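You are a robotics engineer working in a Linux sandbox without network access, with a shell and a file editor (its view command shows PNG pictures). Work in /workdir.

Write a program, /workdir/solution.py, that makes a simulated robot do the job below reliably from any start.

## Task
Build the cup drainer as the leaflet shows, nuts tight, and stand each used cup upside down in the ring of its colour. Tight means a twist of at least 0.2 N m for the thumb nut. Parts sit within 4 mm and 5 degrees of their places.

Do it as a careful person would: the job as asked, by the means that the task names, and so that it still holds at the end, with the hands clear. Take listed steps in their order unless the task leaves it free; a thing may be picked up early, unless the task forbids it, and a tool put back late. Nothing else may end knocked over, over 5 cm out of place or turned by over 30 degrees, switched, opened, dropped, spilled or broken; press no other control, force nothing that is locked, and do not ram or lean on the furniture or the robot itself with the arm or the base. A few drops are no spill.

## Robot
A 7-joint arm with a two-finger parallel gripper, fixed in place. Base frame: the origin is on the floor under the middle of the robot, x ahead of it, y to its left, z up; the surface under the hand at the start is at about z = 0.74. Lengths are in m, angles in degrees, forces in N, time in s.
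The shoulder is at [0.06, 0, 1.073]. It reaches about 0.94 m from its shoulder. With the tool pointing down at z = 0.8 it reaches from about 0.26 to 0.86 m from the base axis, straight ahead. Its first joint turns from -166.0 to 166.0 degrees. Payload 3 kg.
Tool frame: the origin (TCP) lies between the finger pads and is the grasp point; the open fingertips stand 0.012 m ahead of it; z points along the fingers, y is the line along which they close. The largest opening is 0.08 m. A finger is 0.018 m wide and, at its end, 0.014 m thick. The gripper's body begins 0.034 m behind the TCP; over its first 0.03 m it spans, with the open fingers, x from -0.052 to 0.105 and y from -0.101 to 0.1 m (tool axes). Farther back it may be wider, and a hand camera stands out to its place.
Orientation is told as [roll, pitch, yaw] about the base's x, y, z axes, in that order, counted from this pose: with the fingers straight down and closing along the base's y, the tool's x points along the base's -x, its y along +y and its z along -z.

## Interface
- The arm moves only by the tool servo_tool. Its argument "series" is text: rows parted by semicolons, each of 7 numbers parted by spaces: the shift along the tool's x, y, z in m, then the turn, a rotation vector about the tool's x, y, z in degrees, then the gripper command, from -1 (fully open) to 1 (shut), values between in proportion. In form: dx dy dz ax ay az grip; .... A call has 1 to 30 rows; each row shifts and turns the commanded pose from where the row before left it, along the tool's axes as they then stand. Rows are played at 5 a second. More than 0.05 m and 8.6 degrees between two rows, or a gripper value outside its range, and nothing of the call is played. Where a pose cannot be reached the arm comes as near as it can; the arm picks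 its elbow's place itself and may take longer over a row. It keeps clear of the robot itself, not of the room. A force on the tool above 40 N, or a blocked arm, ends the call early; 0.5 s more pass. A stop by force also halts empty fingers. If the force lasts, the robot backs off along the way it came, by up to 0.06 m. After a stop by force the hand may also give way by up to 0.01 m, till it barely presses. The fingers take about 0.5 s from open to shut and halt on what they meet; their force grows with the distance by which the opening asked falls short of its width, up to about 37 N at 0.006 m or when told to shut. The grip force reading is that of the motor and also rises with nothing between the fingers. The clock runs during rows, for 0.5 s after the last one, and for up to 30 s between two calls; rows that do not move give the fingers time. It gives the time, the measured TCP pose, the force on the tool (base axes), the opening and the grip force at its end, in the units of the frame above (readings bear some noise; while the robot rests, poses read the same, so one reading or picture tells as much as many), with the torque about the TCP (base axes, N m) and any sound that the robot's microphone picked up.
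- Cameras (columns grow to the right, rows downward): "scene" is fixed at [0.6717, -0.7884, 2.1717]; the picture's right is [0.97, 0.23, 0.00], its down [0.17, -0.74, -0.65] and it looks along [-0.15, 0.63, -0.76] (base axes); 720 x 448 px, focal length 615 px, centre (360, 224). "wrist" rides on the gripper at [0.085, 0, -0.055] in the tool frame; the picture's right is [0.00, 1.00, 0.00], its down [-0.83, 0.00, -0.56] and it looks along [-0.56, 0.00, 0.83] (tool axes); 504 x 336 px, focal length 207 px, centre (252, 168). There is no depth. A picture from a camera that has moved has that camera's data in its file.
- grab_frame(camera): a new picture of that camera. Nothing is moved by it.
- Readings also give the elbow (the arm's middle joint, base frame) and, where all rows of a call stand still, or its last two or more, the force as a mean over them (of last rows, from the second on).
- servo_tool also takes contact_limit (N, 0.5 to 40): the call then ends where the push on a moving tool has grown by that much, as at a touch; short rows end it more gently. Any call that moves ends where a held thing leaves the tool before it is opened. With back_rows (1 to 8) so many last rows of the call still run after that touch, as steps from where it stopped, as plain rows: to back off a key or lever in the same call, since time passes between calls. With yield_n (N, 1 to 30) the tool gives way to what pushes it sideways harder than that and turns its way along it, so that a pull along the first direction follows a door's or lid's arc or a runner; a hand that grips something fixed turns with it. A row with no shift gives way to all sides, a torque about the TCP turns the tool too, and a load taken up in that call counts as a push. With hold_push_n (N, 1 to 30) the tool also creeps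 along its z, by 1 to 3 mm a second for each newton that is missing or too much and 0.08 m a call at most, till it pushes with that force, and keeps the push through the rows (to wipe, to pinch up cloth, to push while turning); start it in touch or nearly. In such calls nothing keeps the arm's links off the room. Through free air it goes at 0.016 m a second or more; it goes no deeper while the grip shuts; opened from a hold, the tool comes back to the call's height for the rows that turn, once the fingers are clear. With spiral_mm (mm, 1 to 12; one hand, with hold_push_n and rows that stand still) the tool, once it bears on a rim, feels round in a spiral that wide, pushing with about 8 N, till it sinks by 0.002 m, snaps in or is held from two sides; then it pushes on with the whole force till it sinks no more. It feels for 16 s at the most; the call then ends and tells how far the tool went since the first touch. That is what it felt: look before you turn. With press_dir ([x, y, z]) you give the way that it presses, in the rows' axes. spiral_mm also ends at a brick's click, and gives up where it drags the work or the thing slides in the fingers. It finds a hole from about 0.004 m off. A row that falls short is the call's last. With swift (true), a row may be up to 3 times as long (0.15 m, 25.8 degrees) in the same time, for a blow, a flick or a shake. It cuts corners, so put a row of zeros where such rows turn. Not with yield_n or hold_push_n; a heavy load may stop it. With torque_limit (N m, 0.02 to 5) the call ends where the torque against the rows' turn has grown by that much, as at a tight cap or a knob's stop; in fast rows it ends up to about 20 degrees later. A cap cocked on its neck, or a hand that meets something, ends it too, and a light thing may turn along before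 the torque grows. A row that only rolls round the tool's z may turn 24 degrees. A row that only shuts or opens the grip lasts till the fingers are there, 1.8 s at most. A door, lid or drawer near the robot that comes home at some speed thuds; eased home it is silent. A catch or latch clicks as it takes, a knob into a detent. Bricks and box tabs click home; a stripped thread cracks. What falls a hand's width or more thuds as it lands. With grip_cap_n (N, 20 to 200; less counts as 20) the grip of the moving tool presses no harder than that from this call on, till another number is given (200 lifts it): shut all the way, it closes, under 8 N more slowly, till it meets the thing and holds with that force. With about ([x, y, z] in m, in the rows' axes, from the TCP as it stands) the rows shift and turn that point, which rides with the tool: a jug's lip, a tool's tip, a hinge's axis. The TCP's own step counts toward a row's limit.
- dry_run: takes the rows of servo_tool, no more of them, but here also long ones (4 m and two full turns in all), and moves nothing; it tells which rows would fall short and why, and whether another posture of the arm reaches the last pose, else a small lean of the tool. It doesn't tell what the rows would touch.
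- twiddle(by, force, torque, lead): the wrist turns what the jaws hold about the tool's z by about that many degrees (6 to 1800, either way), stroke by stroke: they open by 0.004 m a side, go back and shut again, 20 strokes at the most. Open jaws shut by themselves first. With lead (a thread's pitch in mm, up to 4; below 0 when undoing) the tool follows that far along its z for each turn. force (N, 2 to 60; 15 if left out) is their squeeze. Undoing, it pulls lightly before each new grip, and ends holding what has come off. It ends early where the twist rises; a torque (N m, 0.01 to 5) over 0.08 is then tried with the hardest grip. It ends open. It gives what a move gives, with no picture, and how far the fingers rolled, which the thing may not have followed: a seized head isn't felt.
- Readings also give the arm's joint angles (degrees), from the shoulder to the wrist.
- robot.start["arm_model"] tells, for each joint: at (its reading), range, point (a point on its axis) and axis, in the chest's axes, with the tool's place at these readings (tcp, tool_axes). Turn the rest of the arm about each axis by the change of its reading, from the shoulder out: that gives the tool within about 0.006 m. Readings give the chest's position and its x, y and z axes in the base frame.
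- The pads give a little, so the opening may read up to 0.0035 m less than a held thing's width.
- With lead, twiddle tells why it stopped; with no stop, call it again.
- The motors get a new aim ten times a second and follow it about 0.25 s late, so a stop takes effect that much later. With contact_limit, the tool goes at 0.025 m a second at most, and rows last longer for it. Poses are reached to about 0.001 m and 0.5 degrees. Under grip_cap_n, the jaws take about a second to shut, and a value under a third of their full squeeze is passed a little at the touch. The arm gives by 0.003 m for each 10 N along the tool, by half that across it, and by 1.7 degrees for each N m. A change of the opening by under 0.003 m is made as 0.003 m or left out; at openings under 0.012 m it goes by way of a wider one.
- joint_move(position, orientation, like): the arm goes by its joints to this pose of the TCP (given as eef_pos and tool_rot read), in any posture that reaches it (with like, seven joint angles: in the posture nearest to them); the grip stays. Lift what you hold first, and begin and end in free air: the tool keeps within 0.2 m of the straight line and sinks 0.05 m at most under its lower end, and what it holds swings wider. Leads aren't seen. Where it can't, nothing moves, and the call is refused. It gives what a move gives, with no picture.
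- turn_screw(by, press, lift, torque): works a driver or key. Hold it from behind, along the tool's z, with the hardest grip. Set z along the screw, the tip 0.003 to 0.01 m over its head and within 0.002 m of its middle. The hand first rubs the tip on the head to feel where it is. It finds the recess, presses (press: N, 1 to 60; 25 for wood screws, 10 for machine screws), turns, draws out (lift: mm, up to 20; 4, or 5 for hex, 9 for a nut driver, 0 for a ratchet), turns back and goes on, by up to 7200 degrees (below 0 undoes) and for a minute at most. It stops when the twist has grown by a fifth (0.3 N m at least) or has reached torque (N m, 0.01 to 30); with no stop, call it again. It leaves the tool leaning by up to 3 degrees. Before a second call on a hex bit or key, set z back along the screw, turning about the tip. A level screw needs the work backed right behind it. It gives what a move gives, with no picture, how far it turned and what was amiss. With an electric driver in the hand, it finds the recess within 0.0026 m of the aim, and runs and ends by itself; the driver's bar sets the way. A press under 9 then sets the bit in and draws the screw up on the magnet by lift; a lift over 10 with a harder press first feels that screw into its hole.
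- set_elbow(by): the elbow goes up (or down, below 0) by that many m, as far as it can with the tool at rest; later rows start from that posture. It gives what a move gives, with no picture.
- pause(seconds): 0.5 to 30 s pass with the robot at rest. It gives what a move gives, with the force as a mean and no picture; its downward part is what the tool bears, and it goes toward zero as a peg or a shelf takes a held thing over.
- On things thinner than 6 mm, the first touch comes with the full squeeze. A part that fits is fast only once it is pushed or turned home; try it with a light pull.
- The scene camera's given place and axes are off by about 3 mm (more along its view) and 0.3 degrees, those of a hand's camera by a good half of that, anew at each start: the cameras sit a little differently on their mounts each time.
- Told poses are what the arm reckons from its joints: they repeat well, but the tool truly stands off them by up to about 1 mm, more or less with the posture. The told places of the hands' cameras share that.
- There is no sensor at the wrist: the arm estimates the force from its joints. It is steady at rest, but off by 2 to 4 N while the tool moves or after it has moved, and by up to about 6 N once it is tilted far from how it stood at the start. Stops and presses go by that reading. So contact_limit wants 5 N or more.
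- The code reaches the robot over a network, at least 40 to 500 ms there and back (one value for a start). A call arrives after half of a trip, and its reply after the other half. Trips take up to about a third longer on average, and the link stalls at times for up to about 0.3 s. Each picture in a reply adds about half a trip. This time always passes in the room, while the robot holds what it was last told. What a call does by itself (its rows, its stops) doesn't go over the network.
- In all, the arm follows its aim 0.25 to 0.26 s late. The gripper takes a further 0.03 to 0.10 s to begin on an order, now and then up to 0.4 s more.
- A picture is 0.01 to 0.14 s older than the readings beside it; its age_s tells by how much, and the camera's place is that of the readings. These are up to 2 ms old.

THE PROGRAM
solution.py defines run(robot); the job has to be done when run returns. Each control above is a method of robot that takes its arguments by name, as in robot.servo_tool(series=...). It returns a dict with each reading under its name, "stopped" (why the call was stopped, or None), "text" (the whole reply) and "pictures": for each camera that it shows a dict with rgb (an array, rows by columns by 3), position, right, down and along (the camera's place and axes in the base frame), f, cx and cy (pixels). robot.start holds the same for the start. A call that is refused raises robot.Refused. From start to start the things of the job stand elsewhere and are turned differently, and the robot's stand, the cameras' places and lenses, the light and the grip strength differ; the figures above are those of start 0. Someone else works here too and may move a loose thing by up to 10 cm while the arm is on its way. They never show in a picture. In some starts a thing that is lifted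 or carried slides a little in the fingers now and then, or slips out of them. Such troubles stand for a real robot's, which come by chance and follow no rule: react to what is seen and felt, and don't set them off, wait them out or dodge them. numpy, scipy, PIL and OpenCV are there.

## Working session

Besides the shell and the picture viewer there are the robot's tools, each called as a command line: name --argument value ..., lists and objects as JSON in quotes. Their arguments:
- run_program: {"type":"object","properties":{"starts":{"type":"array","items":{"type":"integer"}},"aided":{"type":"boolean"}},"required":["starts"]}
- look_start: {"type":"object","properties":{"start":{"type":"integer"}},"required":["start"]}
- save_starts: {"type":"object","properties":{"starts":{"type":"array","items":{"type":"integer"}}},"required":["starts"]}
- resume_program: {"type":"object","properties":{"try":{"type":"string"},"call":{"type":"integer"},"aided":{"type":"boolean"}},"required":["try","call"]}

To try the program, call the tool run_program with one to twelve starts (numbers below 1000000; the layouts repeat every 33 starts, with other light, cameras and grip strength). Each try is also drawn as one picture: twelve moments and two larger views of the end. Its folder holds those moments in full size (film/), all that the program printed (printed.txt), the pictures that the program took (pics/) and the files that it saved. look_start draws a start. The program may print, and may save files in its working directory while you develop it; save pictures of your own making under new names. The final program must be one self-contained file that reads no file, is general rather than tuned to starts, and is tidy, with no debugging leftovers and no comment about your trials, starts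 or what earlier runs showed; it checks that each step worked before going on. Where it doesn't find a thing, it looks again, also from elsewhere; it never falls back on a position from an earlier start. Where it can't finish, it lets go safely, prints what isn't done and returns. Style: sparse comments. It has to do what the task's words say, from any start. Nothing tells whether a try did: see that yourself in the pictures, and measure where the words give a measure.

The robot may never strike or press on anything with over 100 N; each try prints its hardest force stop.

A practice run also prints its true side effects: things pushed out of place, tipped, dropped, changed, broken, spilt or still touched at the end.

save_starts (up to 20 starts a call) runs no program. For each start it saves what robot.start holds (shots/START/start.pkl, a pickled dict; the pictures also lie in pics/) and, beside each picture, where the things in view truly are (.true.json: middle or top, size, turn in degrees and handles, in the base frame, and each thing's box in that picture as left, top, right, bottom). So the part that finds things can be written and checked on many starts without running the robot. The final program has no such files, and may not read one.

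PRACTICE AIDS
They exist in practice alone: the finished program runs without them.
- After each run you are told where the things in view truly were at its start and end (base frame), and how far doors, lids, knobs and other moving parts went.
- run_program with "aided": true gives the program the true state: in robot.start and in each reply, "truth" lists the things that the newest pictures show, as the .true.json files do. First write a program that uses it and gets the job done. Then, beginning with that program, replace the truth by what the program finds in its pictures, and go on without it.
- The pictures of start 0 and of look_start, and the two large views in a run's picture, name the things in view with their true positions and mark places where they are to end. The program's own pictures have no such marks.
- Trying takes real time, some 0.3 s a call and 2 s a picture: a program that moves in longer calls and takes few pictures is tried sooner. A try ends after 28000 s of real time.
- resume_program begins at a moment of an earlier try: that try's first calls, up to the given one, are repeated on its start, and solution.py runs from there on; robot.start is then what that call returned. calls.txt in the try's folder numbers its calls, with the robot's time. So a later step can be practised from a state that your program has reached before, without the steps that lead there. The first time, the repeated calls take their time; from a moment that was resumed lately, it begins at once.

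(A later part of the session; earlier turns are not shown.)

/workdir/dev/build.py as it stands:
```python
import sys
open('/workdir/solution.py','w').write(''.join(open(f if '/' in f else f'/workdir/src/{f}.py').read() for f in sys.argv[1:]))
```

```bash
cd /workdir; ls; wc -l src/*; cat dev/mk.sh
```

```text
dev
pics
runs
shots
solution.py
solution_src.py
src
src_ctx3
start0
view
  176 src/a2_things.py
   59 src/a_head.py
  145 src/b_arm.py
   99 src/c_view.py
  305 src/d_find.py
  190 src/e_world.py
  336 src/f_plan.py
  546 src/g_job.py
 1856 total
cd /workdir; python dev/build.py a_head a2_things b_arm c_view d_find e_world f_plan g_job "$@"
```

```bash
cd /workdir; cat src/g_job.py
```

```text
# ---------------------------------------------------------------- the job

SURVEY = [(-0.15, 0), (0.0, -80), (0.1, 0), (0.15, 80), (0.38, 0)]
WIDE_SURVEY = SURVEY + [(0.6, 0), (0.3, 180), (-0.1, 180)]
ROUND_THE_MAST = np.array([(65, -50, 75, 110), (75, -70, 45, 85), (72, -70, -5, 88), (45, -50, -5, 105), (45, -20, 0, 125)])
NUDGES = np.vstack([0 * UP, circle(0 * UP, 0.0018, 4)])
CUP_SQUEEZE = 7.0
NUT_TIGHT_AT = PLATE_ON_SPACERS + NUT.collar + NUT.height / 2


class Job:
    def __init__(self, robot):
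        self.robot = robot
        self.arm = Arm(robot)
        self.world = World()
        self.planner = Planner(self.arm.chain, self.world)
        self.mount = np.zeros(6)
        self.views = {}
        self.held, self.hold, self.misses = None, None, 0
        self.placed = {}
        self.unexplored = []
        self.rechecked = set()
        self.spun = []

    # ---- moving

    def riding(self):
        hand = hand_balls(self.arm.width)
        return np.vstack([hand, self.hold.balls()]) if self.held else hand

    def obstacles(self):
        return self.world.solids(self.held) + self.unexplored

    def move(self, p, R=None):
        arm, R = self.arm, self.arm.aim_R if R is None else R
        stopped = arm.line(p, R)
        if not stopped and norm(arm.p - p) > 0.002:
            arm.aim, arm.aim_R = arm.p, arm.R
            stopped = arm.line(p, R)
        if stopped or norm(arm.p - p) > 0.005:
            raise Trouble(stopped or "the hand fell short of its aim")

    def travel(self, p, R, q):
        arm = self.arm
        out, postures, into, bend = self.planner.path((arm.aim, arm.aim_R, arm.q), (p, R, q), self.riding(),
                                                      self.obstacles(), bool(self.held))
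        if norm(out - arm.aim) > 0.001:
            self.move(out)
        legs = int(np.abs(postures[-1] - postures[0]).max() // 70) + 1
        cuts = np.linspace(0, len(postures) - 1, legs + (legs % 2 if bend else 0) + 1).round().astype(int)
        for first, last in zip(cuts, cuts[1:]):
            ps, Rs = arm.chain.forward(postures[first:last + 1])[:2]
            if last == cuts[-1]:
                ps[-1], Rs[-1] = into, R
            stopped = arm.swing(ps, Rs, postures[last])
            if stopped:
                raise Trouble(stopped)
        if norm(into - p) > 0.001 or norm(arm.p - p) > 0.002:
            self.move(p, R)

    def clear_mast(self):
        """An arm that is hooked behind the robot's mast is stood up and brought round it."""
        arm = self.arm
        if gaps(self.planner.arm_balls(arm.q[None]), [MAST]).min() > 0:
            return
        for posture in ROUND_THE_MAST:
            q = np.r_[posture, 0, 75, arm.q[6]]
            stopped = arm.swing(*arm.chain.forward(q[None])[:2], q)
            if stopped:
                raise Trouble(stopped)

    def back_off(self):
        self.arm.line(self.arm.aim - BACK_OFF * self.arm.aim_R[:, 2])

    # ---- looking

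    def look(self):
        arm = self.arm
        arm.wait(1)
        picture = self.robot.grab_frame(camera="wrist")["pictures"]["wrist"]
        if self.held:
            self.world.things[self.held] = self.hold.carried_by(arm.p, arm.R)
        return HandView(picture, self.mount, arm.p, arm.R, arm.width)

    def tour(self, stations, distance):
        """Pictures of the given points along the given bearings, as far as the arm gets there."""
        views = []
        for point, yaw in stations:
            try:
                self.travel(*self.planner.viewpoint(point, yaw, distance, self.riding(), self.obstacles()))
                views.append(self.look())
            except Trouble as trouble:
                print("No view:", trouble)
        if not views:
            raise Trouble("there is no place to look from")
        return views

    def look_round(self, point, yaws):
        ahead = bearing(self.world.base.axes[:, 1])
        return self.tour([(point, ahead + yaw) for yaw in yaws], 0.3)

    def overview(self, stations):
        base = self.world.base
        return self.tour([(base.point([x, -0.03, -0.02]), bearing(base.axes[:, 1]) + yaw) for x, yaw in stations], 0.4)

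    def survey(self):
        world, scene_mount = self.world, np.zeros(6)
        views = [View(self.robot.start["pictures"]["scene"], scene_mount)]
        self.unexplored = [Solid(0.85 * UP, np.eye(3), np.array([2, 2, 0.17]))]
        bearings = [0, 45, -45, 90, -90]
        while not world.find_base(views):
            if not bearings:
                raise Trouble("the drainer's base was not found")
            yaw = bearings.pop(0)
            views += self.tour([(0.6 * heading(yaw) + TABLE * UP, yaw)], 0.45)
        base = world.base
        self.unexplored = [Solid(base.point([0, y, 0]), base.axes, np.array([2, 0.5, top])) for y, top in ((0, 0.15), (0.68, 0.26))]
        views += self.overview(SURVEY)
        world.find_base(views, (self.mount, scene_mount))
        world.find_surroundings(views)
        missing = [name for name in PARTS if not self.find(name, views)]
        if missing:
            views += self.overview(WIDE_SURVEY[len(SURVEY):])
            for name in missing:
                self.find(name, views)
        self.unexplored = []

    def find(self, name, views, near=None, least=FOUND):
        found = self.world.find(name, views, near, least)
        if found:
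            self.views[name] = views
        return found

    def search(self, name):
        """Looks for a thing about its last place, or under it if that was in the air, then all over the table."""
        world = self.world
        self.arm.jaws(0.08)
        if name in world.things:
            last = world.things[name]
            floor = world.floor(name, last.centre)
            world.things[name] = last.shifted(min(0, floor + 0.05 - last.centre[2]) * UP)
            near = last.centre * [1, 1, 0] + (floor + 0.03) * UP
            views = self.look_round(near, (0, -70, 70))
            for other in self.loose():
                if other != name and self.moved(other, views):
                    self.find(other, views, world.things[other].centre)
            if self.find(name, views, near):
                return
        views = self.overview(WIDE_SURVEY)
        if not any(self.find(name, views, least=least) for least in (FOUND, GLIMPSED)):
            world.things.pop(name, None)
            raise Trouble(f"the {name} was not found")

    def moved(self, name, views):
        world = self.world
        fit, shown = world.evidence(name, views, slack=0.003)
        return shown > (0.15 if name == "hopper" else 0.35) and fit < 0.35 and agreement(world.things[name], views, world.solids(name)) < 0.3

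    def watch(self, name):
        """Looks closely at the thing to be taken; if it or a neighbour has moved, finds it again."""
        world, view = self.world, self.look()
        moved = {other: world.things[other].centre for other in self.loose() if other not in self.rechecked
                 and norm(world.things[other].centre - self.arm.p) < 0.28 and self.moved(other, [view])}
        if moved:
            self.back_off()
            for other, last in moved.items():
                self.search(other)
                if norm(world.things[other].centre - last) < 0.006:
                    self.rechecked.add(other)
            raise Trouble(f"not where it was: {', '.join(moved)}")
        views = self.views[name][-5:] + [view]
        thing, alone = world.fit(name, views), world.refit(name, [view])
        better = world.merit(name, [view], alone) > max(SEEN, world.merit(name, [view], thing) + 0.2)
        if better and norm(alone.centre - thing.centre) > 0.003:
            views, thing = [view], alone
        self.views[name], world.things[name] = views, thing
        if thing.kind is NUT:
            world.things[name] = world.with_collar(name, views)

    def watch_hold(self, closely=False):
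        """Measures how the held thing sits in the fingers."""
        world, arm, view = self.world, self.arm, self.look()
        self.check_grip()
        cup = self.hold.kind in CUPS
        thing = world.fit_in_hand(self.held, view.narrowed(arm.width / width_of(self.hold)) if cup else view, arm.p, arm.R)
        if cup and closely:
            thing = world.with_side_tilt(self.held, view.narrowed((arm.width - 0.0015) / width_of(self.hold)), thing, arm.p, arm.R)
        world.things[self.held], self.hold = thing, thing.seen_from(arm.p, arm.R)
        return view

    # ---- taking

    def check_grip(self):
        """If the fingers have lost their thing, finds it again."""
        arm, name, kind = self.arm, self.held, self.hold.kind
        low, high = (0.012, 0.028) if kind is HOPPER else (2 * kind.foot - 0.006, 2 * (kind.top + kind.lip) + 0.003)
        if low < arm.width < high and arm.squeeze > 1.5:
            return
        self.held = None
        arm.jaws(opening_for(self.hold))
        self.back_off()
        self.search(name)
        raise Trouble(f"the {name} is not in the fingers")

    def grasp_pose(self, name, hold, R):
        p, R = tool_pose(self.world.things[name], hold, R)
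        return p + max(0, 0.002 - headroom(posed(hand_balls(self.arm.width), p, R))) * UP, R

    def approach(self, name, hold, access):
        """Brings the open fingers round the thing."""
        arm = self.arm
        arm.jaws(opening_for(hold))
        self.travel(access.p - BACK_OFF * access.R[:, 2] + HOVER * UP, access.R, access.q)
        self.watch(name)
        p, R = self.grasp_pose(name, hold, access.R)
        if norm(p - access.p) > 0.006 or angle(R[:, 2], access.R[:, 2]) > 6:
            raise Trouble(f"the {name} lies differently")
        self.move(p - BACK_OFF * R[:, 2], R)
        arm.line(p, contact_limit=8)
        if norm(arm.p - p) > 0.004:
            self.back_off()
            self.search(name)
            raise Trouble(f"the fingers met something on the way to the {name}")
        self.watch(name)
        p, R = self.grasp_pose(name, hold, R)
        if norm(p - arm.aim) > 0.008 or angle(R[:, 2], arm.aim_R[:, 2]) > 10:
            self.back_off()
            raise Trouble(f"the {name} lies differently")
        if norm(p - arm.aim) > 0.0015:
            arm.line(p, R, contact_limit=8)

    def grip_gently(self, hold):
        """Dents a cup by a few millimetres in one slow stroke: less is unsteady, and more would crack it."""
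        arm = self.arm
        dent = np.interp(-dot(hold.centre, hold.axis), [0, 0.02, 0.027, 0.029], [0.003, 0.0046, 0.0046, 0.003])
        for more in (0, 0.0016):
            arm.jaws(opening_for(hold), grip_cap_n=20)
            arm.jaws(width_of(hold) - dent - more)
            arm.wait()
            if arm.squeeze > CUP_SQUEEZE:
                return

    def take(self, name, hold, access, lift):
        arm = self.arm
        self.approach(name, hold, access)
        seen = self.world.things[name].seen_from(arm.p, arm.R)
        if hold.kind in CUPS:
            self.grip_gently(seen)
        else:
            arm.shut()
        self.hold = seen.shifted((hold.centre - seen.centre) * Y).carried_by(0, alignment(seen.axis, seen.axis * [1, 0, 1]))
        self.held, self.misses = name, 0
        self.rechecked.clear()
        self.check_grip()
        self.move(arm.aim + lift * UP)

    def fetch(self, name, goal):
        """Takes a thing in a hold that leads to its goal or, with no goal, to a resting place."""
        world, kind = self.world, PARTS[name]
        thing, holds = world.things[name], holds_of(kind)
        ends = [thing, thing.flipped()] if kind is SPACER else [thing]
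        takes = [self.planner.access(end[None], holds, world.solids(name))[0] for end in ends]
        costs = np.array([take.cost for take in takes])
        if costs.min() == np.inf:
            return self.fetch_from_tight_spot(name)
        hold = self.planner.destination(name, goal, holds, costs.min(0) + holds.costs)[0]
        end = np.argmin(costs[:, hold])
        world.things[name] = ends[end]
        rods = world.base.point(patch(RODS, [0], 0))
        on_rod = kind in (SPACER, HOPPER) and norm((thing.balls()[:, None, :3] - rods)[..., :2]).min() < 0.022
        lowest = thing.centre[2] - (0.042 if kind is HOPPER else kind.depth(thing.axis[2]))
        self.take(name, holds.poses[hold], takes[end][hold], max(0.03, (ROD_TOP + 0.015 - lowest) * on_rod))
        if goal is None:
            self.planner.vacated.append((name, thing.centre))

    def fetch_from_tight_spot(self, name):
        """Takes a thing that no usual hold gets at, or first a part that is in the way."""
        world, planner = self.world, self.planner
        for ignored in [] if name == "hopper" else [[], [other for other in self.movable(name) if self.effort(other) < 99]]:
            room, hold, access = planner.tight_access(world.things[name], world.solids(name, *ignored))
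            if room > 0.003:
                hands = [posed(hand_balls(opening_for(hold)), access.p - back * access.R[:, 2] + up * UP, access.R) for back, up in STATIONS]
                swept = np.vstack([*hands, *planner.arm_balls(access.q[None])])
                in_the_way = [other for other in ignored if gaps(swept, world.things[other].solids()).min() < room]
                return self.fetch(in_the_way[0], None) if in_the_way else self.take(name, hold, access, 0.03)
        self.search(name)
        raise Trouble(f"the {name} is out of the hand's reach")

    def movable(self, name):
        """The other loose parts that have not been cleared away too often."""
        cleared = [other for other, _ in self.planner.vacated]
        return [other for other in self.loose() if other != name and cleared.count(other) < 3]

    def loose(self):
        return [name for name in PARTS if name in self.world.things and name not in self.placed]

    def effort(self, name, *without):
        if name not in self.world.things:
            return 99
        return self.planner.effort(self.world.things[name], self.world.solids(name, *without))

    def blocker(self, name, goal):
        """A loose part that has to go before this one can be taken and put, if there is one."""
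        world, others = self.world, self.movable(name)

        def cost(*without):
            if goal is None:
                return self.effort(name, *without)
            place = goal.over(world.things[goal.on])
            seat = place.shifted(-goal.drop * UP).balls()
            taken = any(gaps(seat, world.things[other].solids()).min() < 0.001 for other in others if other not in without)
            return self.effort(name, *without) + self.planner.effort(place, world.solids(name, *without), goal.rise) + 99 * taken

        bearable = cost(*others) + RESTAGING
        if cost() < bearable:
            return None
        efforts = {other: self.effort(other) for other in others}
        to_go = sorted(others, key=lambda other: efforts[other] + 50 * norm(world.things[other].centre - world.things[name].centre))
        for spared in to_go[::-1]:
            rest = [other for other in to_go if other != spared]
            if cost(*rest) < bearable:
                to_go = rest
        return next((other for other in to_go if efforts[other] < 99 or self.planner.variety), None)

    def shut_in(self, step):
        """A loose part that would be hard to take once this step is done, if there is one."""
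        world, loose = self.world, self.loose()
        built = [solid for name in step for solid in finished(world.base)[name].solids()]
        for name in loose:
            later = self.planner.effort(world.things[name], world.solids(*loose) + built)
            if name not in step and later > min(90, self.effort(name, *loose) + 2):
                return name
        return None

    # ---- putting

    def single_hold(self):
        hold = self.hold
        across = unit(np.cross(Y, hold.axis))
        poses = (hold if hold.kind is HOPPER else replace(hold, axes=np.array([across, np.cross(hold.axis, across), hold.axis]).T))[None]
        return Holds(poses, opening_for(poses), np.zeros(1))

    def deliver(self, goal):
        """Puts the held thing at its goal or, where this hold can't do that, down on the way."""
        self.watch_hold()
        self.misses += 1
        if self.misses > 6:
            return self.set_down()
        self.put(self.planner.destination(self.held, goal if self.misses < 6 else None, self.single_hold(), np.zeros(1), self.misses > 3)[1])

    def put(self, goal):
        arm, world, name = self.arm, self.world, self.held
        access = self.planner.access(goal.over(world.things[goal.on])[None], self.single_hold(), world.solids(name), goal.rise)[0, 0]
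        if access.cost == np.inf:
            raise Trouble(f"the {name} cannot be put there in this hold")
        self.travel(access.p + (goal.rise + 0.02) * UP, access.R, access.q)
        for nudge in NUDGES:
            view = self.watch_hold(closely=goal.rise > 0)
            place = goal.over(world.sighted(goal.on, view) if goal.rise else world.base)
            p, R = tool_pose(place, self.hold, access.R)
            if norm(p - access.p) > 0.012 or angle(R[:, 2], access.R[:, 2]) > 10:
                raise Trouble(f"the {name} has slid in the fingers")
            self.move(p + nudge + (goal.rise + 0.007) * UP, R)
            if self.lower(p + nudge, goal):
                return self.let_go(place.shifted(-goal.drop * UP))
            self.move(p + (goal.rise + 0.02) * UP)
        self.misses += 3
        raise Trouble(f"the {name} does not go into its place")

    def lower(self, p, goal):
        """Lowers the held thing till it bears; tells whether it got past the top of its rod or ring."""
        arm, kind = self.arm, self.hold.kind
        allowed = 0.5 * goal.rise if goal.drop else 0.004 if goal.rise else 0.008
        if kind in CUPS:
            arm.line(p - 0.002 * UP, step=0.002, contact_limit=5)
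        else:
            arm.line(p - (0 if goal.drop else 0.005) * UP, contact_limit=6)
            if goal.rise and arm.p[2] - p[2] > allowed:
                arm.feel_down()
        self.check_grip()
        if kind in CUPS and goal.rise:
            self.watch_hold()
            return self.in_place(self.held, goal)
        return arm.p[2] - p[2] < allowed

    def let_go(self, place):
        world, name = self.world, self.held
        self.held = None
        self.arm.jaws(opening_for(self.hold))
        self.arm.wait()
        world.things[name] = place
        self.back_off()
        self.move(self.arm.aim + HOVER * UP)
        self.views[name] = [self.look()]
        if not world.confirm(name, self.views[name], place):
            self.search(name)
            if angle(world.things[name].axis, place.axis) > 60:
                self.planner.unsteady.append(place.centre)

    def set_down(self):
        """Lowers the held thing on to whatever is under it, and lets go."""
        arm = self.arm
        if not arm.line(arm.aim - headroom(posed(self.riding(), arm.aim, arm.aim_R)) * UP, step=0.004, contact_limit=6):
            arm.line(arm.aim - 0.004 * UP, step=0.002, contact_limit=5)
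        self.let_go(self.hold.carried_by(arm.p, arm.R))

    # ---- the nuts

    def tighten(self, name, goal):
        """Spins the nut down, then turns it home in the hardest grip."""
        arm, world = self.arm, self.world
        if self.spun.count(name) == 3:
            raise Trouble(f"the {name} does not take the thread")
        seat = goal.over(world.things["hopper"]).centre * [1, 1, 0] + NUT_TIGHT_AT * UP
        R = tool(bearing(world.base.axes[:, 0]) + np.array([0, 180]))
        q, reached = arm.chain.solve(np.tile(seat + 0.05 * UP, (2, 1)), R)
        best = np.argmin(np.abs(q[:, 6] + 90) + 1e3 * ~reached)
        R, q = R[best], q[best]
        arm.jaws(0.042)
        self.travel(seat + 0.05 * UP, R, q)
        self.spun.append(name)
        for _ in range(7):
            self.move(seat + 0.0145 * UP, R)
            stopped = arm.twiddle(by=720, lead=1.25, force=40, torque=0.3)
            arm.jaws(0.042)
            self.move(seat + 0.0145 * UP, turn(UP, (arm.q[6] - q[6]) / 2) @ arm.R)
            self.move(seat + 0.0145 * UP, R)
            tight = "torque" in (stopped or "") and self.turn_home(seat + 0.007 * UP, R)
            if tight:
                break
        self.move(seat + 0.05 * UP, R)
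        self.views[name] = [self.look()]
        world.confirm(name, self.views[name], Thing(NUT, seat, np.eye(3)))
        if not tight:
            self.search(name)
            raise Trouble(f"the {name} has not come tight")

    def turn_home(self, p, R):
        arm = self.arm
        arm.line(p, turn(UP, 30) @ R, contact_limit=8)
        arm.shut()
        gripped = abs(arm.width - 2 * NUT.foot) < 0.004
        stopped = arm.line(arm.aim, turn(UP, -30) @ R, turn_step=2.5, torque_limit=0.35)
        arm.jaws(0.042)
        return gripped and "torque" in (stopped or "")

    # ---- the steps

    def in_place(self, name, goal):
        thing, place = self.world.things[name], goal.over(self.world.things[goal.on])
        off = thing.centre - place.centre + goal.drop * UP
        if thing.kind is NUT:
            return norm(off[:2]) < 0.005 and -0.011 < off[2] < 0.006 and thing.tilt < 20
        skew = angle(thing.axes[:, 0], place.axes[:, 0]) if thing.kind is HOPPER else 0
        tilt = min(thing.tilt, 180 - thing.tilt) if thing.kind is SPACER else angle(thing.axis, place.axis)
        return norm(off[:2]) < 0.004 and abs(off[2]) < 0.004 and max(tilt, skew) < 4.5

    def advance(self, name, goal):
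        """Does the next thing that brings a part to its goal or, with no goal, out of the way."""
        if self.held == name:
            self.deliver(goal)
            return goal is None
        if self.held:
            self.deliver(None)
        elif name not in self.world.things:
            self.search(name)
        elif goal and self.in_place(name, goal):
            if PARTS[name] is NUT:
                self.tighten(name, goal)
            self.placed[name] = goal
            return True
        else:
            blocker = self.blocker(name, goal)
            self.fetch(*((blocker, None) if blocker else (name, goal)))
        return False

    def bring(self, name, goal):
        failures = 0
        for _ in range(30):
            self.planner.variety = 0.7 * max(0, failures - 1)
            try:
                if self.advance(name, goal):
                    return
            except Trouble as trouble:
                print("Retrying:", trouble)
                failures += 1 if name in self.world.things else 3
            if failures > 7 and not self.held:
                return

    def inspect(self):
        """Looks the drainer over; what is not in its place is to be done again."""
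        world = self.world
        views = self.look_round(world.base.point([0, 0, 0.09]), (-50, 50))
        for name, goal in list(self.placed.items()):
            if world.evidence(name, views)[1] < 0.8:
                continue
            del self.placed[name]
            if not (world.confirm(name, views, world.things[name]) and self.in_place(name, goal)):
                self.search(name)
            if self.in_place(name, goal):
                self.placed[name] = goal

    def do_step(self, step):
        """Places the step's parts, the easiest first."""
        for _ in range(4):
            name = self.shut_in(step)
            if name is None:
                break
            self.bring(name, None)
        waiting = [name for name in step if name not in self.placed]
        while waiting:
            name = min(waiting, key=self.effort)
            waiting.remove(name)
            self.bring(name, step[name])
        return all(name in self.placed for name in step)

    def build(self):
        self.clear_mast()
        self.survey()
        setbacks = 0
        while setbacks < 4:
            step = next((step for step in STEPS if not all(name in self.placed for name in step)), None)
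            if step is None:
                return
            before = len(self.placed)
            try:
                done = self.do_step(step)
                self.inspect()
            except Trouble as trouble:
                print("Retrying:", trouble)
                done = False
            setbacks += not done or len(self.placed) <= before


def run(robot):
    job = Job(robot)
    try:
        job.build()
        if job.held:
            job.set_down()
    except Trouble as trouble:
        print("Stopped:", trouble)
    undone = [name for step in STEPS for name in step if name not in job.placed]
    print("Not done: " + ", ".join(undone) if undone else "The drainer is built and the cups stand in their rings.")
```

```bash
cd /workdir; cat src/e_world.py
```

```text
# ---------------------------------------------------------------- what is known of the table

PARTS = {"hopper": HOPPER, **{kind.name: kind for kind in CUPS}, "beaker": BEAKER,
         "first spacer": SPACER, "second spacer": SPACER, "first nut": NUT, "second nut": NUT}
SEEN, GLIMPSED, FOUND = 0.4, 0.48, 0.58
HOPPER_STANCES = [(PLATE_ON_TABLE, (0, -68, 68)), (PLATE_ON_TABLE + 0.02, (0, -35, 35)), (PLATE_ON_TABLE + 0.055, (0, -50, 50)),
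                  (PLATE_ON_SPACERS, (0,)), (PLATE_ON_SPACERS + 0.05, (0,))]


def upright_if_nearly(thing):
    """A small fitted tilt is taken for noise."""
    pole = UP * np.sign(thing.axis[2])
    if angle(thing.axis, pole) > {NUT: 11, HOPPER: 1.5}.get(thing.kind, 4):
        return thing
    return replace(thing, axes=alignment(thing.axis, pole) @ thing.axes)


def alignment(a, b):
    return turn(np.cross(a, b), angle(a, b))


def hole_raised(nut, view):
    """Whether the nut's dark hole seems to lie a collar's height above its top."""
    heights = np.arange(0.001, 0.014, 0.0004)
    shade = view.sample(view.rgb.sum(2), view.pixels(nut.point(circle(0 * UP, 0.0012, 8) + heights[:, None, None] * UP))).mean(1)
    dark = ramp(shade, (shade.min() + np.percentile(shade, 75)) / 2 + 1e-6, shade.min())
    return np.average(heights, weights=dark) > (NUT.height + NUT.collar) / 2


class World:
    """The poses of the things, by name, and the table's extent in the axes of the drainer's base."""

    def __init__(self):
        self.things = {}
        self.table = None
        self.mailer = np.zeros((0, 3))

    @property
    def base(self):
        return self.things["base"]

    def solids(self, *without):
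        solids = [solid for name, thing in self.things.items() if name not in without for solid in thing.solids()]
        if self.table is not None:
            solids.append(Solid(self.base.point([0, self.table[1, 1] + 0.5, 0]), self.base.axes, np.array([2, 0.5, 2])))
        return solids

    def inside(self, points):
        """How far within the table's edges the points lie."""
        local = self.base.local(points)[..., :2]
        return np.minimum(local - self.table[0], self.table[1] - local).min(-1)

    def exposure(self, points):
        """How easily a thing would roll off the table from the points."""
        local = self.base.local(points)[..., :2]
        return (np.exp((self.table[0] - local) / 0.12) + np.exp((local - self.table[1]) / 0.12)).sum(-1)

    def evidence(self, name, views, thing=None, slack=0.0):
        return evidence(thing or self.things[name], views, self.solids(name), slack)

    def find_base(self, views, mounts=()):
        base = best_flat(BASE, views, showing("wood", views, BASE_TOP, 0.2), np.arange(0, 180, 6.0))
        if base is None or evidence(base, views, [])[0] < SEEN:
            return False
        if dot(base.axes[:, 1], base.centre) < 0:
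            base.axes = base.axes * [-1, -1, 1]
        self.things["base"] = refine(base, views, [], [0.005, 0.005, 0.0003], [0.05, 0.05, 2], mounts=mounts)
        return True

    def find_surroundings(self, views):
        base, xs, ys = self.base, np.arange(-1.0, 1.0, 0.01), np.arange(-0.5, 0.8, 0.01)
        cells = patch(xs, ys, TABLE - BASE_TOP)

        def area(colour):
            seen = np.max([view.colour(colour, base.point(cells)) for view in views if isinstance(view, HandView)], 0) > 0.6
            return cells[cv2.morphologyEx(seen.reshape(len(xs), -1).astype(np.uint8), cv2.MORPH_OPEN, np.ones((5, 5))).ravel() > 0]

        self.table = np.percentile(area("table")[:, :2], [0.3, 99.7], 0)
        self.mailer = base.point(area("red"))
        points = showing("wood", views, TABLE + 0.01, 0.4)
        points = points[(gaps(balls_at(points, 0.01), base.solids()) > 0) & (self.inside(points) > 0)]
        board = best_flat(PEG_BOARD, views, points - 0.01 * UP, np.arange(0, 180, 8.0))
        if board and evidence(board, views, [])[0] > 0.3:
            board.axes = board.axes * ([1, 1, 1] if dot(board.axes[:, 0], board.centre) > 0 else [-1, -1, 1])
            self.things["peg board"] = board
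        points = base.point(patch(np.arange(-0.9, 0.9, 0.02), np.arange(0.08, 0.4, 0.012), TABLE - BASE_TOP))
        for name in ("first leaflet", "second leaflet"):
            self.things[name] = best_flat(LEAFLET, views, points, bearing(base.axes[:, 0]) + np.arange(-24, 25, 4.0))
            points = points[norm(points - self.things[name].centre) > 0.38]

    def fit(self, name, views, thing=None):
        """The pose close to the given or known one that fits the views best."""
        thing, solids = thing or self.things[name], self.solids(name)
        twist = 2 if thing.kind is HOPPER else 6
        return upright_if_nearly(refine(thing, views, solids, [0.005, 0.005, 0.002], [twist, twist, 8]))

    def merit(self, name, views, thing):
        return (self.evidence(name, views, thing)[0] + 2 * agreement(thing, views, self.solids(name))) / 3

    def refit(self, name, views, thing=None):
        """Like fit, for a pose that may be a finger's width off."""
        thing = thing or self.things[name]
        freedom = (0.008, [10, 4, 4], thing.axes) if thing.kind is HOPPER else ([0.009, 0.009, 0.002], [8, 8, 12])
        near, far = (self.fit(name, views, start) for start in (thing, align(thing, views, *freedom)))
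        return far if self.merit(name, views, far) > self.merit(name, views, near) + 0.1 else near

    def confirm(self, name, views, expected):
        """Notes the expected pose, slightly corrected, and tells whether the views bear it out."""
        kept = refine(expected, views, self.solids(name), [0.0007, 0.0007, 0.0003], [0.2, 0.2, 2], reaches=(2.5, 1.5))
        self.things[name] = kept
        return self.merit(name, views, kept) > max(SEEN, self.merit(name, views, self.refit(name, views, expected)) - 0.15)

    def floor(self, name, point):
        """The height of the surface under a point."""
        heights = np.arange(point[2], TABLE, -0.0005)
        under = gaps(balls_at(point * [1, 1, 0] + heights[:, None] * UP, 0), self.solids(name)) < 0
        return heights[under][0] if under.any() else TABLE

    def with_collar(self, name, views):
        """The nut with its collar on the right side: told by its outline if it is on edge, else by its hole,
        which seems raised if the collar is up or the nut leans away from the camera."""
        nut, view = self.things[name], views[-1]
        if abs(nut.axis[2]) < 0.8:
            rest, collar = [view.without("black", [nut]) for view in views], circle(-(NUT.height / 2 + 0.003) * UP, 0.006, 12)
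            return max((nut, nut.flipped()), key=lambda way: sum(view.colour("black", way.point(collar)).sum() for view in rest))
        upright = nut if nut.axis[2] > 0 else nut.flipped()
        if not 40 < angle(view.at - nut.centre, upright.axis) < 70:
            return nut
        if not hole_raised(self.fit(name, [view], upright), view):
            return upright
        leaning = self.fit(name, [view], replace(upright, axes=turn(np.cross(view.at - nut.centre, UP), 20) @ upright.axes))
        return upright.flipped() if hole_raised(leaning, view) else leaning

    def sighted(self, name, view):
        """Where base or hopper seem to be in this one view, which shares the arm's error at this posture."""
        return refine(self.things[name], [view], self.solids(name), [0.001, 0.001, 0.0004], [0.01, 0.01, 0.15], reaches=(3, 2, 1.5))

    def fit_in_hand(self, name, view, p, R):
        """The held thing's pose; that it has slid or pivoted between the pads needs good evidence."""
        thing = self.things[name]
        starts = [thing] + [align(thing, [view], [0.004, 0.0003, 0.004], [1, pivot, 1], R) for pivot in (1, 12)]

        def worth(pose):
            merit = self.merit(name, [view], pose)
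            change = 0.1 + 10 * norm(pose.centre - thing.centre) + 0.012 * angle(pose.axis, thing.axis)
            spine = pose.seen_from(p, R).point(np.linspace(-0.5, 0.5, 9)[:, None] * pose.kind.height * UP)
            pinched = (np.abs(spine[:, ::2]) < [0.012, 0.016]).all(1).any()
            return merit if pose is thing else (merit - change) * (merit > GLIMPSED and pinched)

        return max([thing] + [refine(start, [view], [], [0.002, 0.001, 0.002], [1.5, 3, 1.5], R) for start in starts], key=worth)

    def with_side_tilt(self, name, view, cup, p, R):
        """The pose of a held cup, which may hang askew between the pads and whose outline looks a little too far off."""
        starts = [cup.seen_from(p, R).carried_by(p, R @ turn(X, tilt)) for tilt in (-3, 0, 3)]
        fits = [refine(start, [view], [], [0.001, 0.0005, 0.001], [2, 1, 1], R) for start in starts]
        return max(fits, key=lambda fit: self.merit(name, [view], fit)).shifted(0.0008 * R[:, 0])

    def find(self, name, views, near=None, least=FOUND):
        """Searches the table, or the surroundings of a point; the pose is noted if the thing is found."""
        kind, solids = PARTS[name], self.solids(name)
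        bulky = [solid for solid in solids if solid.half[0] > 0.005]
        if kind is HOPPER:
            guesses = [best_flat(HOPPER, views, showing("teal", views, z + 0.007, 0.05) - 0.007 * UP, np.arange(0, 360, 8.0), roll)
                       for z, rolls in HOPPER_STANCES for roll in rolls]
        else:
            alike = [thing for other, thing in self.things.items() if other != name and thing.kind.colour == kind.colour]
            rest = [view.without(kind.colour, alike) for view in views]
            guesses = round_candidates(kind, rest, self.possible_centres(kind, rest, solids, bulky, near))
        best = 0.0
        for guess in filter(None, guesses + [self.things.get(name)]):
            thing = self.refit(name, views, guess)
            fit, shown = self.merit(name, views, thing), evidence(thing, views, solids)[1]
            score = (fit - 0.3) * shown * (1.1 if thing.tilt < 1 else 1.0)
            if fit > least and shown > 0.9 and score > best and gaps(balls_at(thing.centre, 0), bulky) > 0:
                best, self.things[name] = score, thing
        return best > 0

    def possible_centres(self, kind, views, solids, bulky, near):
        """Points of the kind's colour that lie a little above the table or a solid."""
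        step, least = min(0.01, 0.55 * kind.foot), min(kind.foot, kind.height / 2)
        low, high = self.table if near is None else self.base.local(near)[:2] + [[-0.14], [0.14]]
        level = self.base.point(patch(np.arange(low[0], high[0], step), np.arange(low[1], high[1], step), 0))
        level = level[(norm(level[:, :2]) < 1.1) & (self.inside(level) > -0.01)]
        points = np.vstack([level + (z - BASE_TOP) * UP for z in np.arange(TABLE + least, 0.93, step)])
        points = points[sum(view.colour(kind.colour, points) for view in views) > 0.7]
        beneath = balls_at(points - kind.height / 2 * UP, 0)
        borne = np.minimum(gaps(beneath, solids), beneath[:, 2] - TABLE) < 0.012
        return points[borne & (gaps(balls_at(points, 0.6 * least), bulky) > 0)]
```

```bash
cd /workdir; cat src/a_head.py src/a2_things.py src/b_arm.py
```

```text
"""Builds the cup drainer of the leaflet and stands the used cups upside down in its rings."""
from copy import copy
from dataclasses import astuple, dataclass, replace
from functools import cache, cached_property

import cv2
import numpy as np
from scipy.ndimage import map_coordinates
from scipy.optimize import least_squares
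from scipy.spatial.transform import Rotation

X, Y, UP = np.eye(3)
FINGERS_DOWN = np.diag([-1.0, 1.0, -1.0])
CAMERA_AT = np.array([0.085, 0.0, -0.055])
CAMERA_LOOK = np.array([-0.562, 0.0, 0.827])
TABLE = 0.740
BASE_TOP = 0.760


class Trouble(Exception):
    """A step went wrong; it may work when tried again."""


def norm(v):
    return np.linalg.norm(v, axis=-1)


def unit(v):
    return v / (norm(v)[..., None] + 1e-12)


def dot(a, b):
    return np.sum(a * b, axis=-1)


def turn(axis, degrees):
    return Rotation.from_rotvec(unit(axis) * np.radians(degrees)[..., None]).as_matrix()


def angle(a, b):
    return np.degrees(np.arccos(np.clip(dot(unit(a), unit(b)), -1, 1)))


def heading(degrees):
    a = np.radians(degrees)
    return np.stack([np.cos(a), np.sin(a), 0 * a], -1)


def bearing(v):
    return np.degrees(np.arctan2(v[..., 1], v[..., 0]))


def tool(yaw, tilt=0.0):
    """Tool axes; the camera points against the yaw, and a positive tilt lowers it."""
    return turn(UP, yaw) @ turn(Y, -np.asarray(tilt)) @ FINGERS_DOWN


def grid(*values):
    return [g.ravel() for g in np.meshgrid(*values, indexing="ij")]


# ---------------------------------------------------------------- the kit

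ROD_X, ROD_TOP = 0.142, 0.893
PLATE_ON_TABLE, PLATE_ON_SPACERS = 0.782, 0.877
MAILER_THICKNESS = 0.002
RING_X = {"orange": -0.082, "teal": 0.0, "green": 0.082}
LEAFLET_SLOPE = np.array([0.0, np.sin(np.radians(28)), np.cos(np.radians(28))])


@dataclass(frozen=True)
class Kind:
    """A sort of thing; the round ones are cones about their local z, centred on the origin."""
    name: str
    colour: str = ""
    height: float = 0.0
    foot: float = 0.0
    top: float = 0.0
    lip: float = 0.0
    collar: float = 0.0
    bevel: float = 0.0

    def radius(self, z):
        return self.foot + (self.top - self.foot) * np.clip(z / self.height + 0.5, 0, 1)

    def depth(self, rise):
        """How far the lowest point lies under the centre when the axis has this upward part."""
        side, end = np.sqrt(np.maximum(0, 1 - rise ** 2)), self.height / 2
        return np.max([self.foot * side + end * rise, (self.top + self.lip) * side - end * rise,
                       0.6 * self.foot * side + (end + self.collar) * rise], 0)

    @property
    def lying_rise(self):
        return np.sin(np.arctan2(self.top + self.lip - self.foot, self.height))


BASE, HOPPER, LEAFLET, PEG_BOARD = Kind("base"), Kind("hopper"), Kind("leaflet"), Kind("peg board")
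BEAKER = Kind("beaker", "grey", 0.070, 0.0241, 0.029)
SPACER = Kind("spacer", "black", 0.075, 0.0099, 0.0099)
NUT = Kind("nut", "black", 0.011, 0.0138, 0.0138, collar=0.004)
CUPS = [Kind(f"{colour} cup", colour, 0.080, 0.0218, 0.0331, lip=0.0026, bevel=0.0007) for colour in RING_X]


def axes_about(axis):
    """Axes with the given z and a level y."""
    level = np.cross(UP, axis)
    y = unit(np.where(norm(level)[..., None] < 1e-6, Y, level))
    return np.stack([np.cross(y, axis), y, axis], -1)


@dataclass
class Thing:
    """A thing's pose, or a batch of poses. The origins of base and hopper lie in their top faces."""
    kind: Kind
    centre: np.ndarray
    axes: np.ndarray

    @property
    def axis(self):
        return self.axes[..., 2]

    @property
    def tilt(self):
        return angle(self.axis, UP)

    def __getitem__(self, index):
        return Thing(self.kind, self.centre[index], self.axes[index])

    def point(self, local):
        return self.centre + np.asarray(local, float) @ self.axes.T

    def local(self, points):
        return (points - self.centre) @ self.axes

    def seen_from(self, p, R):
        return Thing(self.kind, (self.centre - p) @ R, R.T @ self.axes)

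    def carried_by(self, p, R):
        return Thing(self.kind, p + R @ self.centre, R @ self.axes)

    def shifted(self, by):
        return replace(self, centre=self.centre + by)

    def flipped(self):
        return replace(self, axes=self.axes * [-1, 1, -1])

    def solids(self):
        kind = self.kind

        def box(centre, half, axes=np.eye(3)):
            return Solid(self.point(centre), self.axes @ axes, np.array(half))

        def post(x, y, z0, z1, radius, taper=0.0):
            return Solid(self.point([x, y, (z0 + z1) / 2]), self.axes, np.array([radius, radius, (z1 - z0) / 2]), taper)

        if kind is BASE:
            return [box([0, 0, -0.01], [0.165, 0.05, 0.01]), post(0, 0, 0, 0.006, 0.0305),
                    *(post(x, 0, 0, ROD_TOP - BASE_TOP, 0.004) for x in (-ROD_X, ROD_X))]
        if kind is HOPPER:
            return [box([0, 0, -0.021], [0.16, 0.025, 0.021]), box([0, 0, -0.015], [0.124, 0.042, 0.015]),
                    *(post(x, 0, 0, 0.008, 0.041) for x in RING_X.values())]
        if kind is PEG_BOARD:
            return [box([0, 0, 0.005], [0.095, 0.025, 0.005]), *(post(x, 0, 0, 0.026, 0.004) for x in (0.025, 0.075))]
        if kind is LEAFLET:
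            back = np.cross(LEAFLET_SLOPE, X)
            return [box(0.145 * LEAFLET_SLOPE + 0.04 * back, [0.212, 0.04, 0.16], np.array([X, back, LEAFLET_SLOPE]).T)]
        wide = kind.top + kind.lip
        return [post(0, 0, -kind.height / 2, kind.height / 2, (kind.foot + wide) / 2, (wide - kind.foot) / kind.height)]

    def balls(self):
        """Rows of centre and radius that roughly fill the thing."""
        kind = self.kind
        if kind is HOPPER:
            points, radius = patch(np.linspace(-0.142, 0.142, 13), [-0.02, 0.02], -0.02), 0.024
        else:
            radius = min(0.007, kind.height / 2)
            heights = np.linspace(-1, 1, int(kind.height / 0.02) + 2) * (kind.height / 2 - radius)
            points = np.vstack([circle(z * UP, kind.radius(z) + kind.lip - radius, int(kind.top / 0.003) + 2) for z in heights])
        return balls_at(self.point(points), radius)


@dataclass
class Solid:
    """A box or, with a taper, a cone about its local z."""
    centre: np.ndarray
    axes: np.ndarray
    half: np.ndarray
    taper: float = None

    def distance(self, points):
        local = (points - self.centre) @ self.axes
        if self.taper is None:
            gap = np.abs(local) - self.half
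        else:
            radius = self.half[0] + self.taper * np.clip(local[..., 2], -self.half[2], self.half[2])
            gap = np.stack([norm(local[..., :2]) - radius, np.abs(local[..., 2]) - self.half[2]], -1)
        return norm(np.maximum(gap, 0)) + np.minimum(gap.max(-1), 0)

    @cached_property
    def extent(self):
        return np.abs(self.axes) @ (self.half + np.array([1, 1, 0]) * (self.taper or 0) * self.half[2])


def gaps(balls, solids, far=0.05):
    """The distance of each ball from the nearest solid, up to far."""
    points, radii = balls[..., :3].reshape(-1, 3), balls[..., 3].ravel()
    result = np.full(len(points), far)
    low, high = (points - far - radii[:, None]).T.copy(), (points + far + radii[:, None]).T.copy()
    for solid in solids:
        near = np.arange(len(points))
        for k in (2, 0, 1):
            near = near[(low[k, near] < solid.centre[k] + solid.extent[k]) & (high[k, near] > solid.centre[k] - solid.extent[k])]
        result[near] = np.minimum(result[near], solid.distance(points[near]) - radii[near])
    return result.reshape(balls.shape[:-1])


def balls_at(points, radius):
    return np.concatenate([points, np.full((*points.shape[:-1], 1), radius)], -1)


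def hidden(points, eye, solids):
    """Which of the points lie within a solid, behind it or nearly so."""
    rays = eye - points[..., None, :]
    steps = np.minimum(np.geomspace(0.004, 0.4, 42)[:, None], norm(rays)[..., None])
    probes = np.concatenate([points[..., None, :] + steps * unit(rays), np.minimum(0.05 * steps, 0.004)], -1)
    return gaps(probes, solids, 0.001).min(-1) < 0


def patch(xs, ys, z):
    x, y = grid(xs, ys)
    return np.stack([x, y, 0 * x + z], 1)


def circle(centre, radius, n=24):
    return np.asarray(centre) + radius * heading(np.arange(n) * 360 / n)


# ---------------------------------------------------------------- the arm

class Chain:
    """Forward and inverse kinematics for batches of postures."""

    def __init__(self, start):
        model = start["arm_model"]
        chest, axes = np.array(start["chest position"]), np.array(start["chest axes"])
        self.at = np.array(model["at"])
        self.points = chest + np.array(model["point"]) @ axes
        self.axes = unit(np.array(model["axis"]) @ axes)
        self.tcp = chest + np.array(model["tcp"]) @ axes
        self.tool = (np.array(model["tool_axes"]) @ axes).T
        self.low, self.high = (np.array(model["range"]) + [7, -7]).T
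        self.low[3], self.high[3] = 33, self.high[3] + 4

    def forward(self, q):
        R, t = np.tile(np.eye(3), (len(q), 1, 1)), np.zeros((len(q), 3))
        points, axes = [], []
        for point, axis, change in zip(self.points, self.axes, (q - self.at).T):
            points.append(R @ point + t)
            axes.append(R @ axis)
            R = R @ turn(axis, change)
            t = points[-1] - R @ point
        return R @ self.tcp + t, R @ self.tool, np.stack(points, 1), np.stack(axes, 1)

    def first_guess(self, p, R):
        wrist = p - 0.2 * R[:, :, 2] - self.points[0]
        q = np.tile([0.0, 15, 0, 105, 0, 60, 0], (len(p), 1))
        q[:, 0] = bearing(wrist)
        twist = Rotation.from_matrix(self.forward(q)[1].transpose(0, 2, 1) @ R).as_quat()
        middle = (self.low[6] + self.high[6]) / 2
        q[:, 6] = (2 * np.degrees(np.arctan2(twist[:, 2], twist[:, 3])) - middle + 180) % 360 - 180 + middle
        return q

    def solve(self, p, R, seed=None):
        """Postures for the poses, and which of them get there."""
        postures = np.clip(self.first_guess(p, R), self.low, self.high) if seed is None else seed.copy()
        low, high = np.minimum(postures, self.low), np.maximum(postures, self.high)
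        left = np.arange(len(p))
        for step in range(36):
            q = postures[left]
            at, axes_now, points, axes = self.forward(q)
            twist = Rotation.from_matrix(R[left] @ axes_now.transpose(0, 2, 1)).as_rotvec()
            error = np.hstack([p[left] - at, 0.25 * twist])
            J = np.concatenate([np.cross(axes, at[:, None] - points), 0.25 * axes], 2)
            J = J * np.where((q <= low[left]) | (q >= high[left]), 0.2, 1.0)[..., None]
            pull = np.radians(-q) * [0, 0, 0.2, 0, 0.03, 0, 0] * (seed is None and step < 12)
            rest = error - np.einsum("nj,njk->nk", pull, J)
            weights = np.linalg.solve(J.transpose(0, 2, 1) @ J + 3e-4 * np.eye(6), rest[..., None])
            change = np.degrees((J @ weights)[..., 0] + pull)
            change *= np.minimum(1, 25 / (np.abs(change).max(1, keepdims=True) + 1e-9))
            postures[left] = np.clip(q + change, low[left], high[left])
            left = left[(norm(error) > 3e-4) | (seed is None and step < 12)]
            if not len(left):
                break
        return postures, ~np.isin(np.arange(len(p)), left)

    def strain(self, q):
        """Grows near the joints' limits, with a swung elbow and with a straight wrist."""
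        room = np.minimum(q - self.low - 5 * np.eye(7)[3], self.high - q)
        return np.exp(-room / 12).sum(1) + (q[:, 2] / 45) ** 2 + np.abs(q[:, 4]) / 200 + np.exp(-np.maximum(q[:, 5], 0) / 10)


class Arm:
    """The robot's controls, with the commanded pose kept track of."""

    def __init__(self, robot):
        self.robot = robot
        self.chain = Chain(robot.start)
        self.read(robot.start)
        self.aim, self.aim_R = self.p, self.R
        self.grip = -1.0

    def read(self, reply):
        self.reply = reply
        self.p = np.array(reply["eef_pos"])
        self.R = Rotation.from_euler("xyz", reply["tool_rot"], degrees=True).as_matrix() @ FINGERS_DOWN
        self.q = np.array(reply["joint angles"])
        self.width = reply["grip_width"]
        self.squeeze = reply["gripper_force"]
        return reply.get("stopped")

    def play(self, rows, **options):
        for i in range(0, len(rows), 30):
            series = "; ".join(" ".join(f"{v:.5f}" for v in (*row, self.grip)) for row in rows[i:i + 30])
            stopped = self.read(self.robot.servo_tool(series=series, **options))
            if stopped:
                return stopped
        return None

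    def rows(self, ps, Rs, step=0.025, turn_step=7.0):
        """Rows that lead from the commanded pose straight through each of the given ones."""
        rows = []
        for p0, R0, p1, R1 in zip([self.aim, *ps], [self.aim_R, *Rs], ps, Rs):
            twist = Rotation.from_matrix(R0.T @ R1).as_rotvec(degrees=True)
            n = int(max(1, np.ceil(norm(p1 - p0) / step), np.ceil(norm(twist) / turn_step)))
            rows += [[*((p1 - p0) / n @ R0 @ turn(twist, norm(twist) * i / n)), *twist / n] for i in range(n)]
        return rows

    def line(self, p, R=None, step=0.025, turn_step=7.0, **options):
        """Moves straight to a pose; returns why it was stopped, if it was."""
        R = self.aim_R if R is None else R
        stopped = self.play(self.rows([p], [R], step, turn_step), **options)
        shift = p - self.aim
        if not stopped:
            self.aim, self.aim_R = p, R
        elif "row's line" in stopped and np.allclose(R, self.aim_R):
            self.aim = self.aim + shift * np.clip(dot(self.p - self.aim, shift) / (dot(shift, shift) + 1e-12), 0, 1)
        else:
            self.aim, self.aim_R = self.p, self.R
        return stopped

    def swing(self, ps, Rs, q):
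        """Goes by the joints to the last pose, in the given posture, or else by rows through all poses."""
        rpy = Rotation.from_matrix(Rs[-1] @ FINGERS_DOWN).as_euler("xyz", degrees=True)
        try:
            stopped = self.read(self.robot.joint_move(position=ps[-1].tolist(), orientation=rpy.tolist(), like=q.tolist()))
        except self.robot.Refused:
            stopped = self.play(self.rows(ps, Rs))
        self.aim, self.aim_R = (self.p, self.R) if stopped else (ps[-1], Rs[-1])
        return stopped

    def feel_down(self):
        """Presses down and feels round till the held thing sinks."""
        self.play([[0] * 6] * 5, hold_push_n=8, spiral_mm=4, press_dir=(-UP @ self.aim_R).tolist())
        self.aim = self.p

    def twiddle(self, **options):
        stopped = self.read(self.robot.twiddle(**options))
        self.aim, self.aim_R = self.p, self.R
        return stopped

    def jaws(self, width, **options):
        self.grip = float(np.clip(1 - width / 0.04, -1, 1))
        return self.play([[0] * 6], **options)

    def shut(self):
        self.jaws(0, grip_cap_n=200)
        self.wait()

    def wait(self, rows=2):
        return self.play([[0] * 6] * rows)
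```

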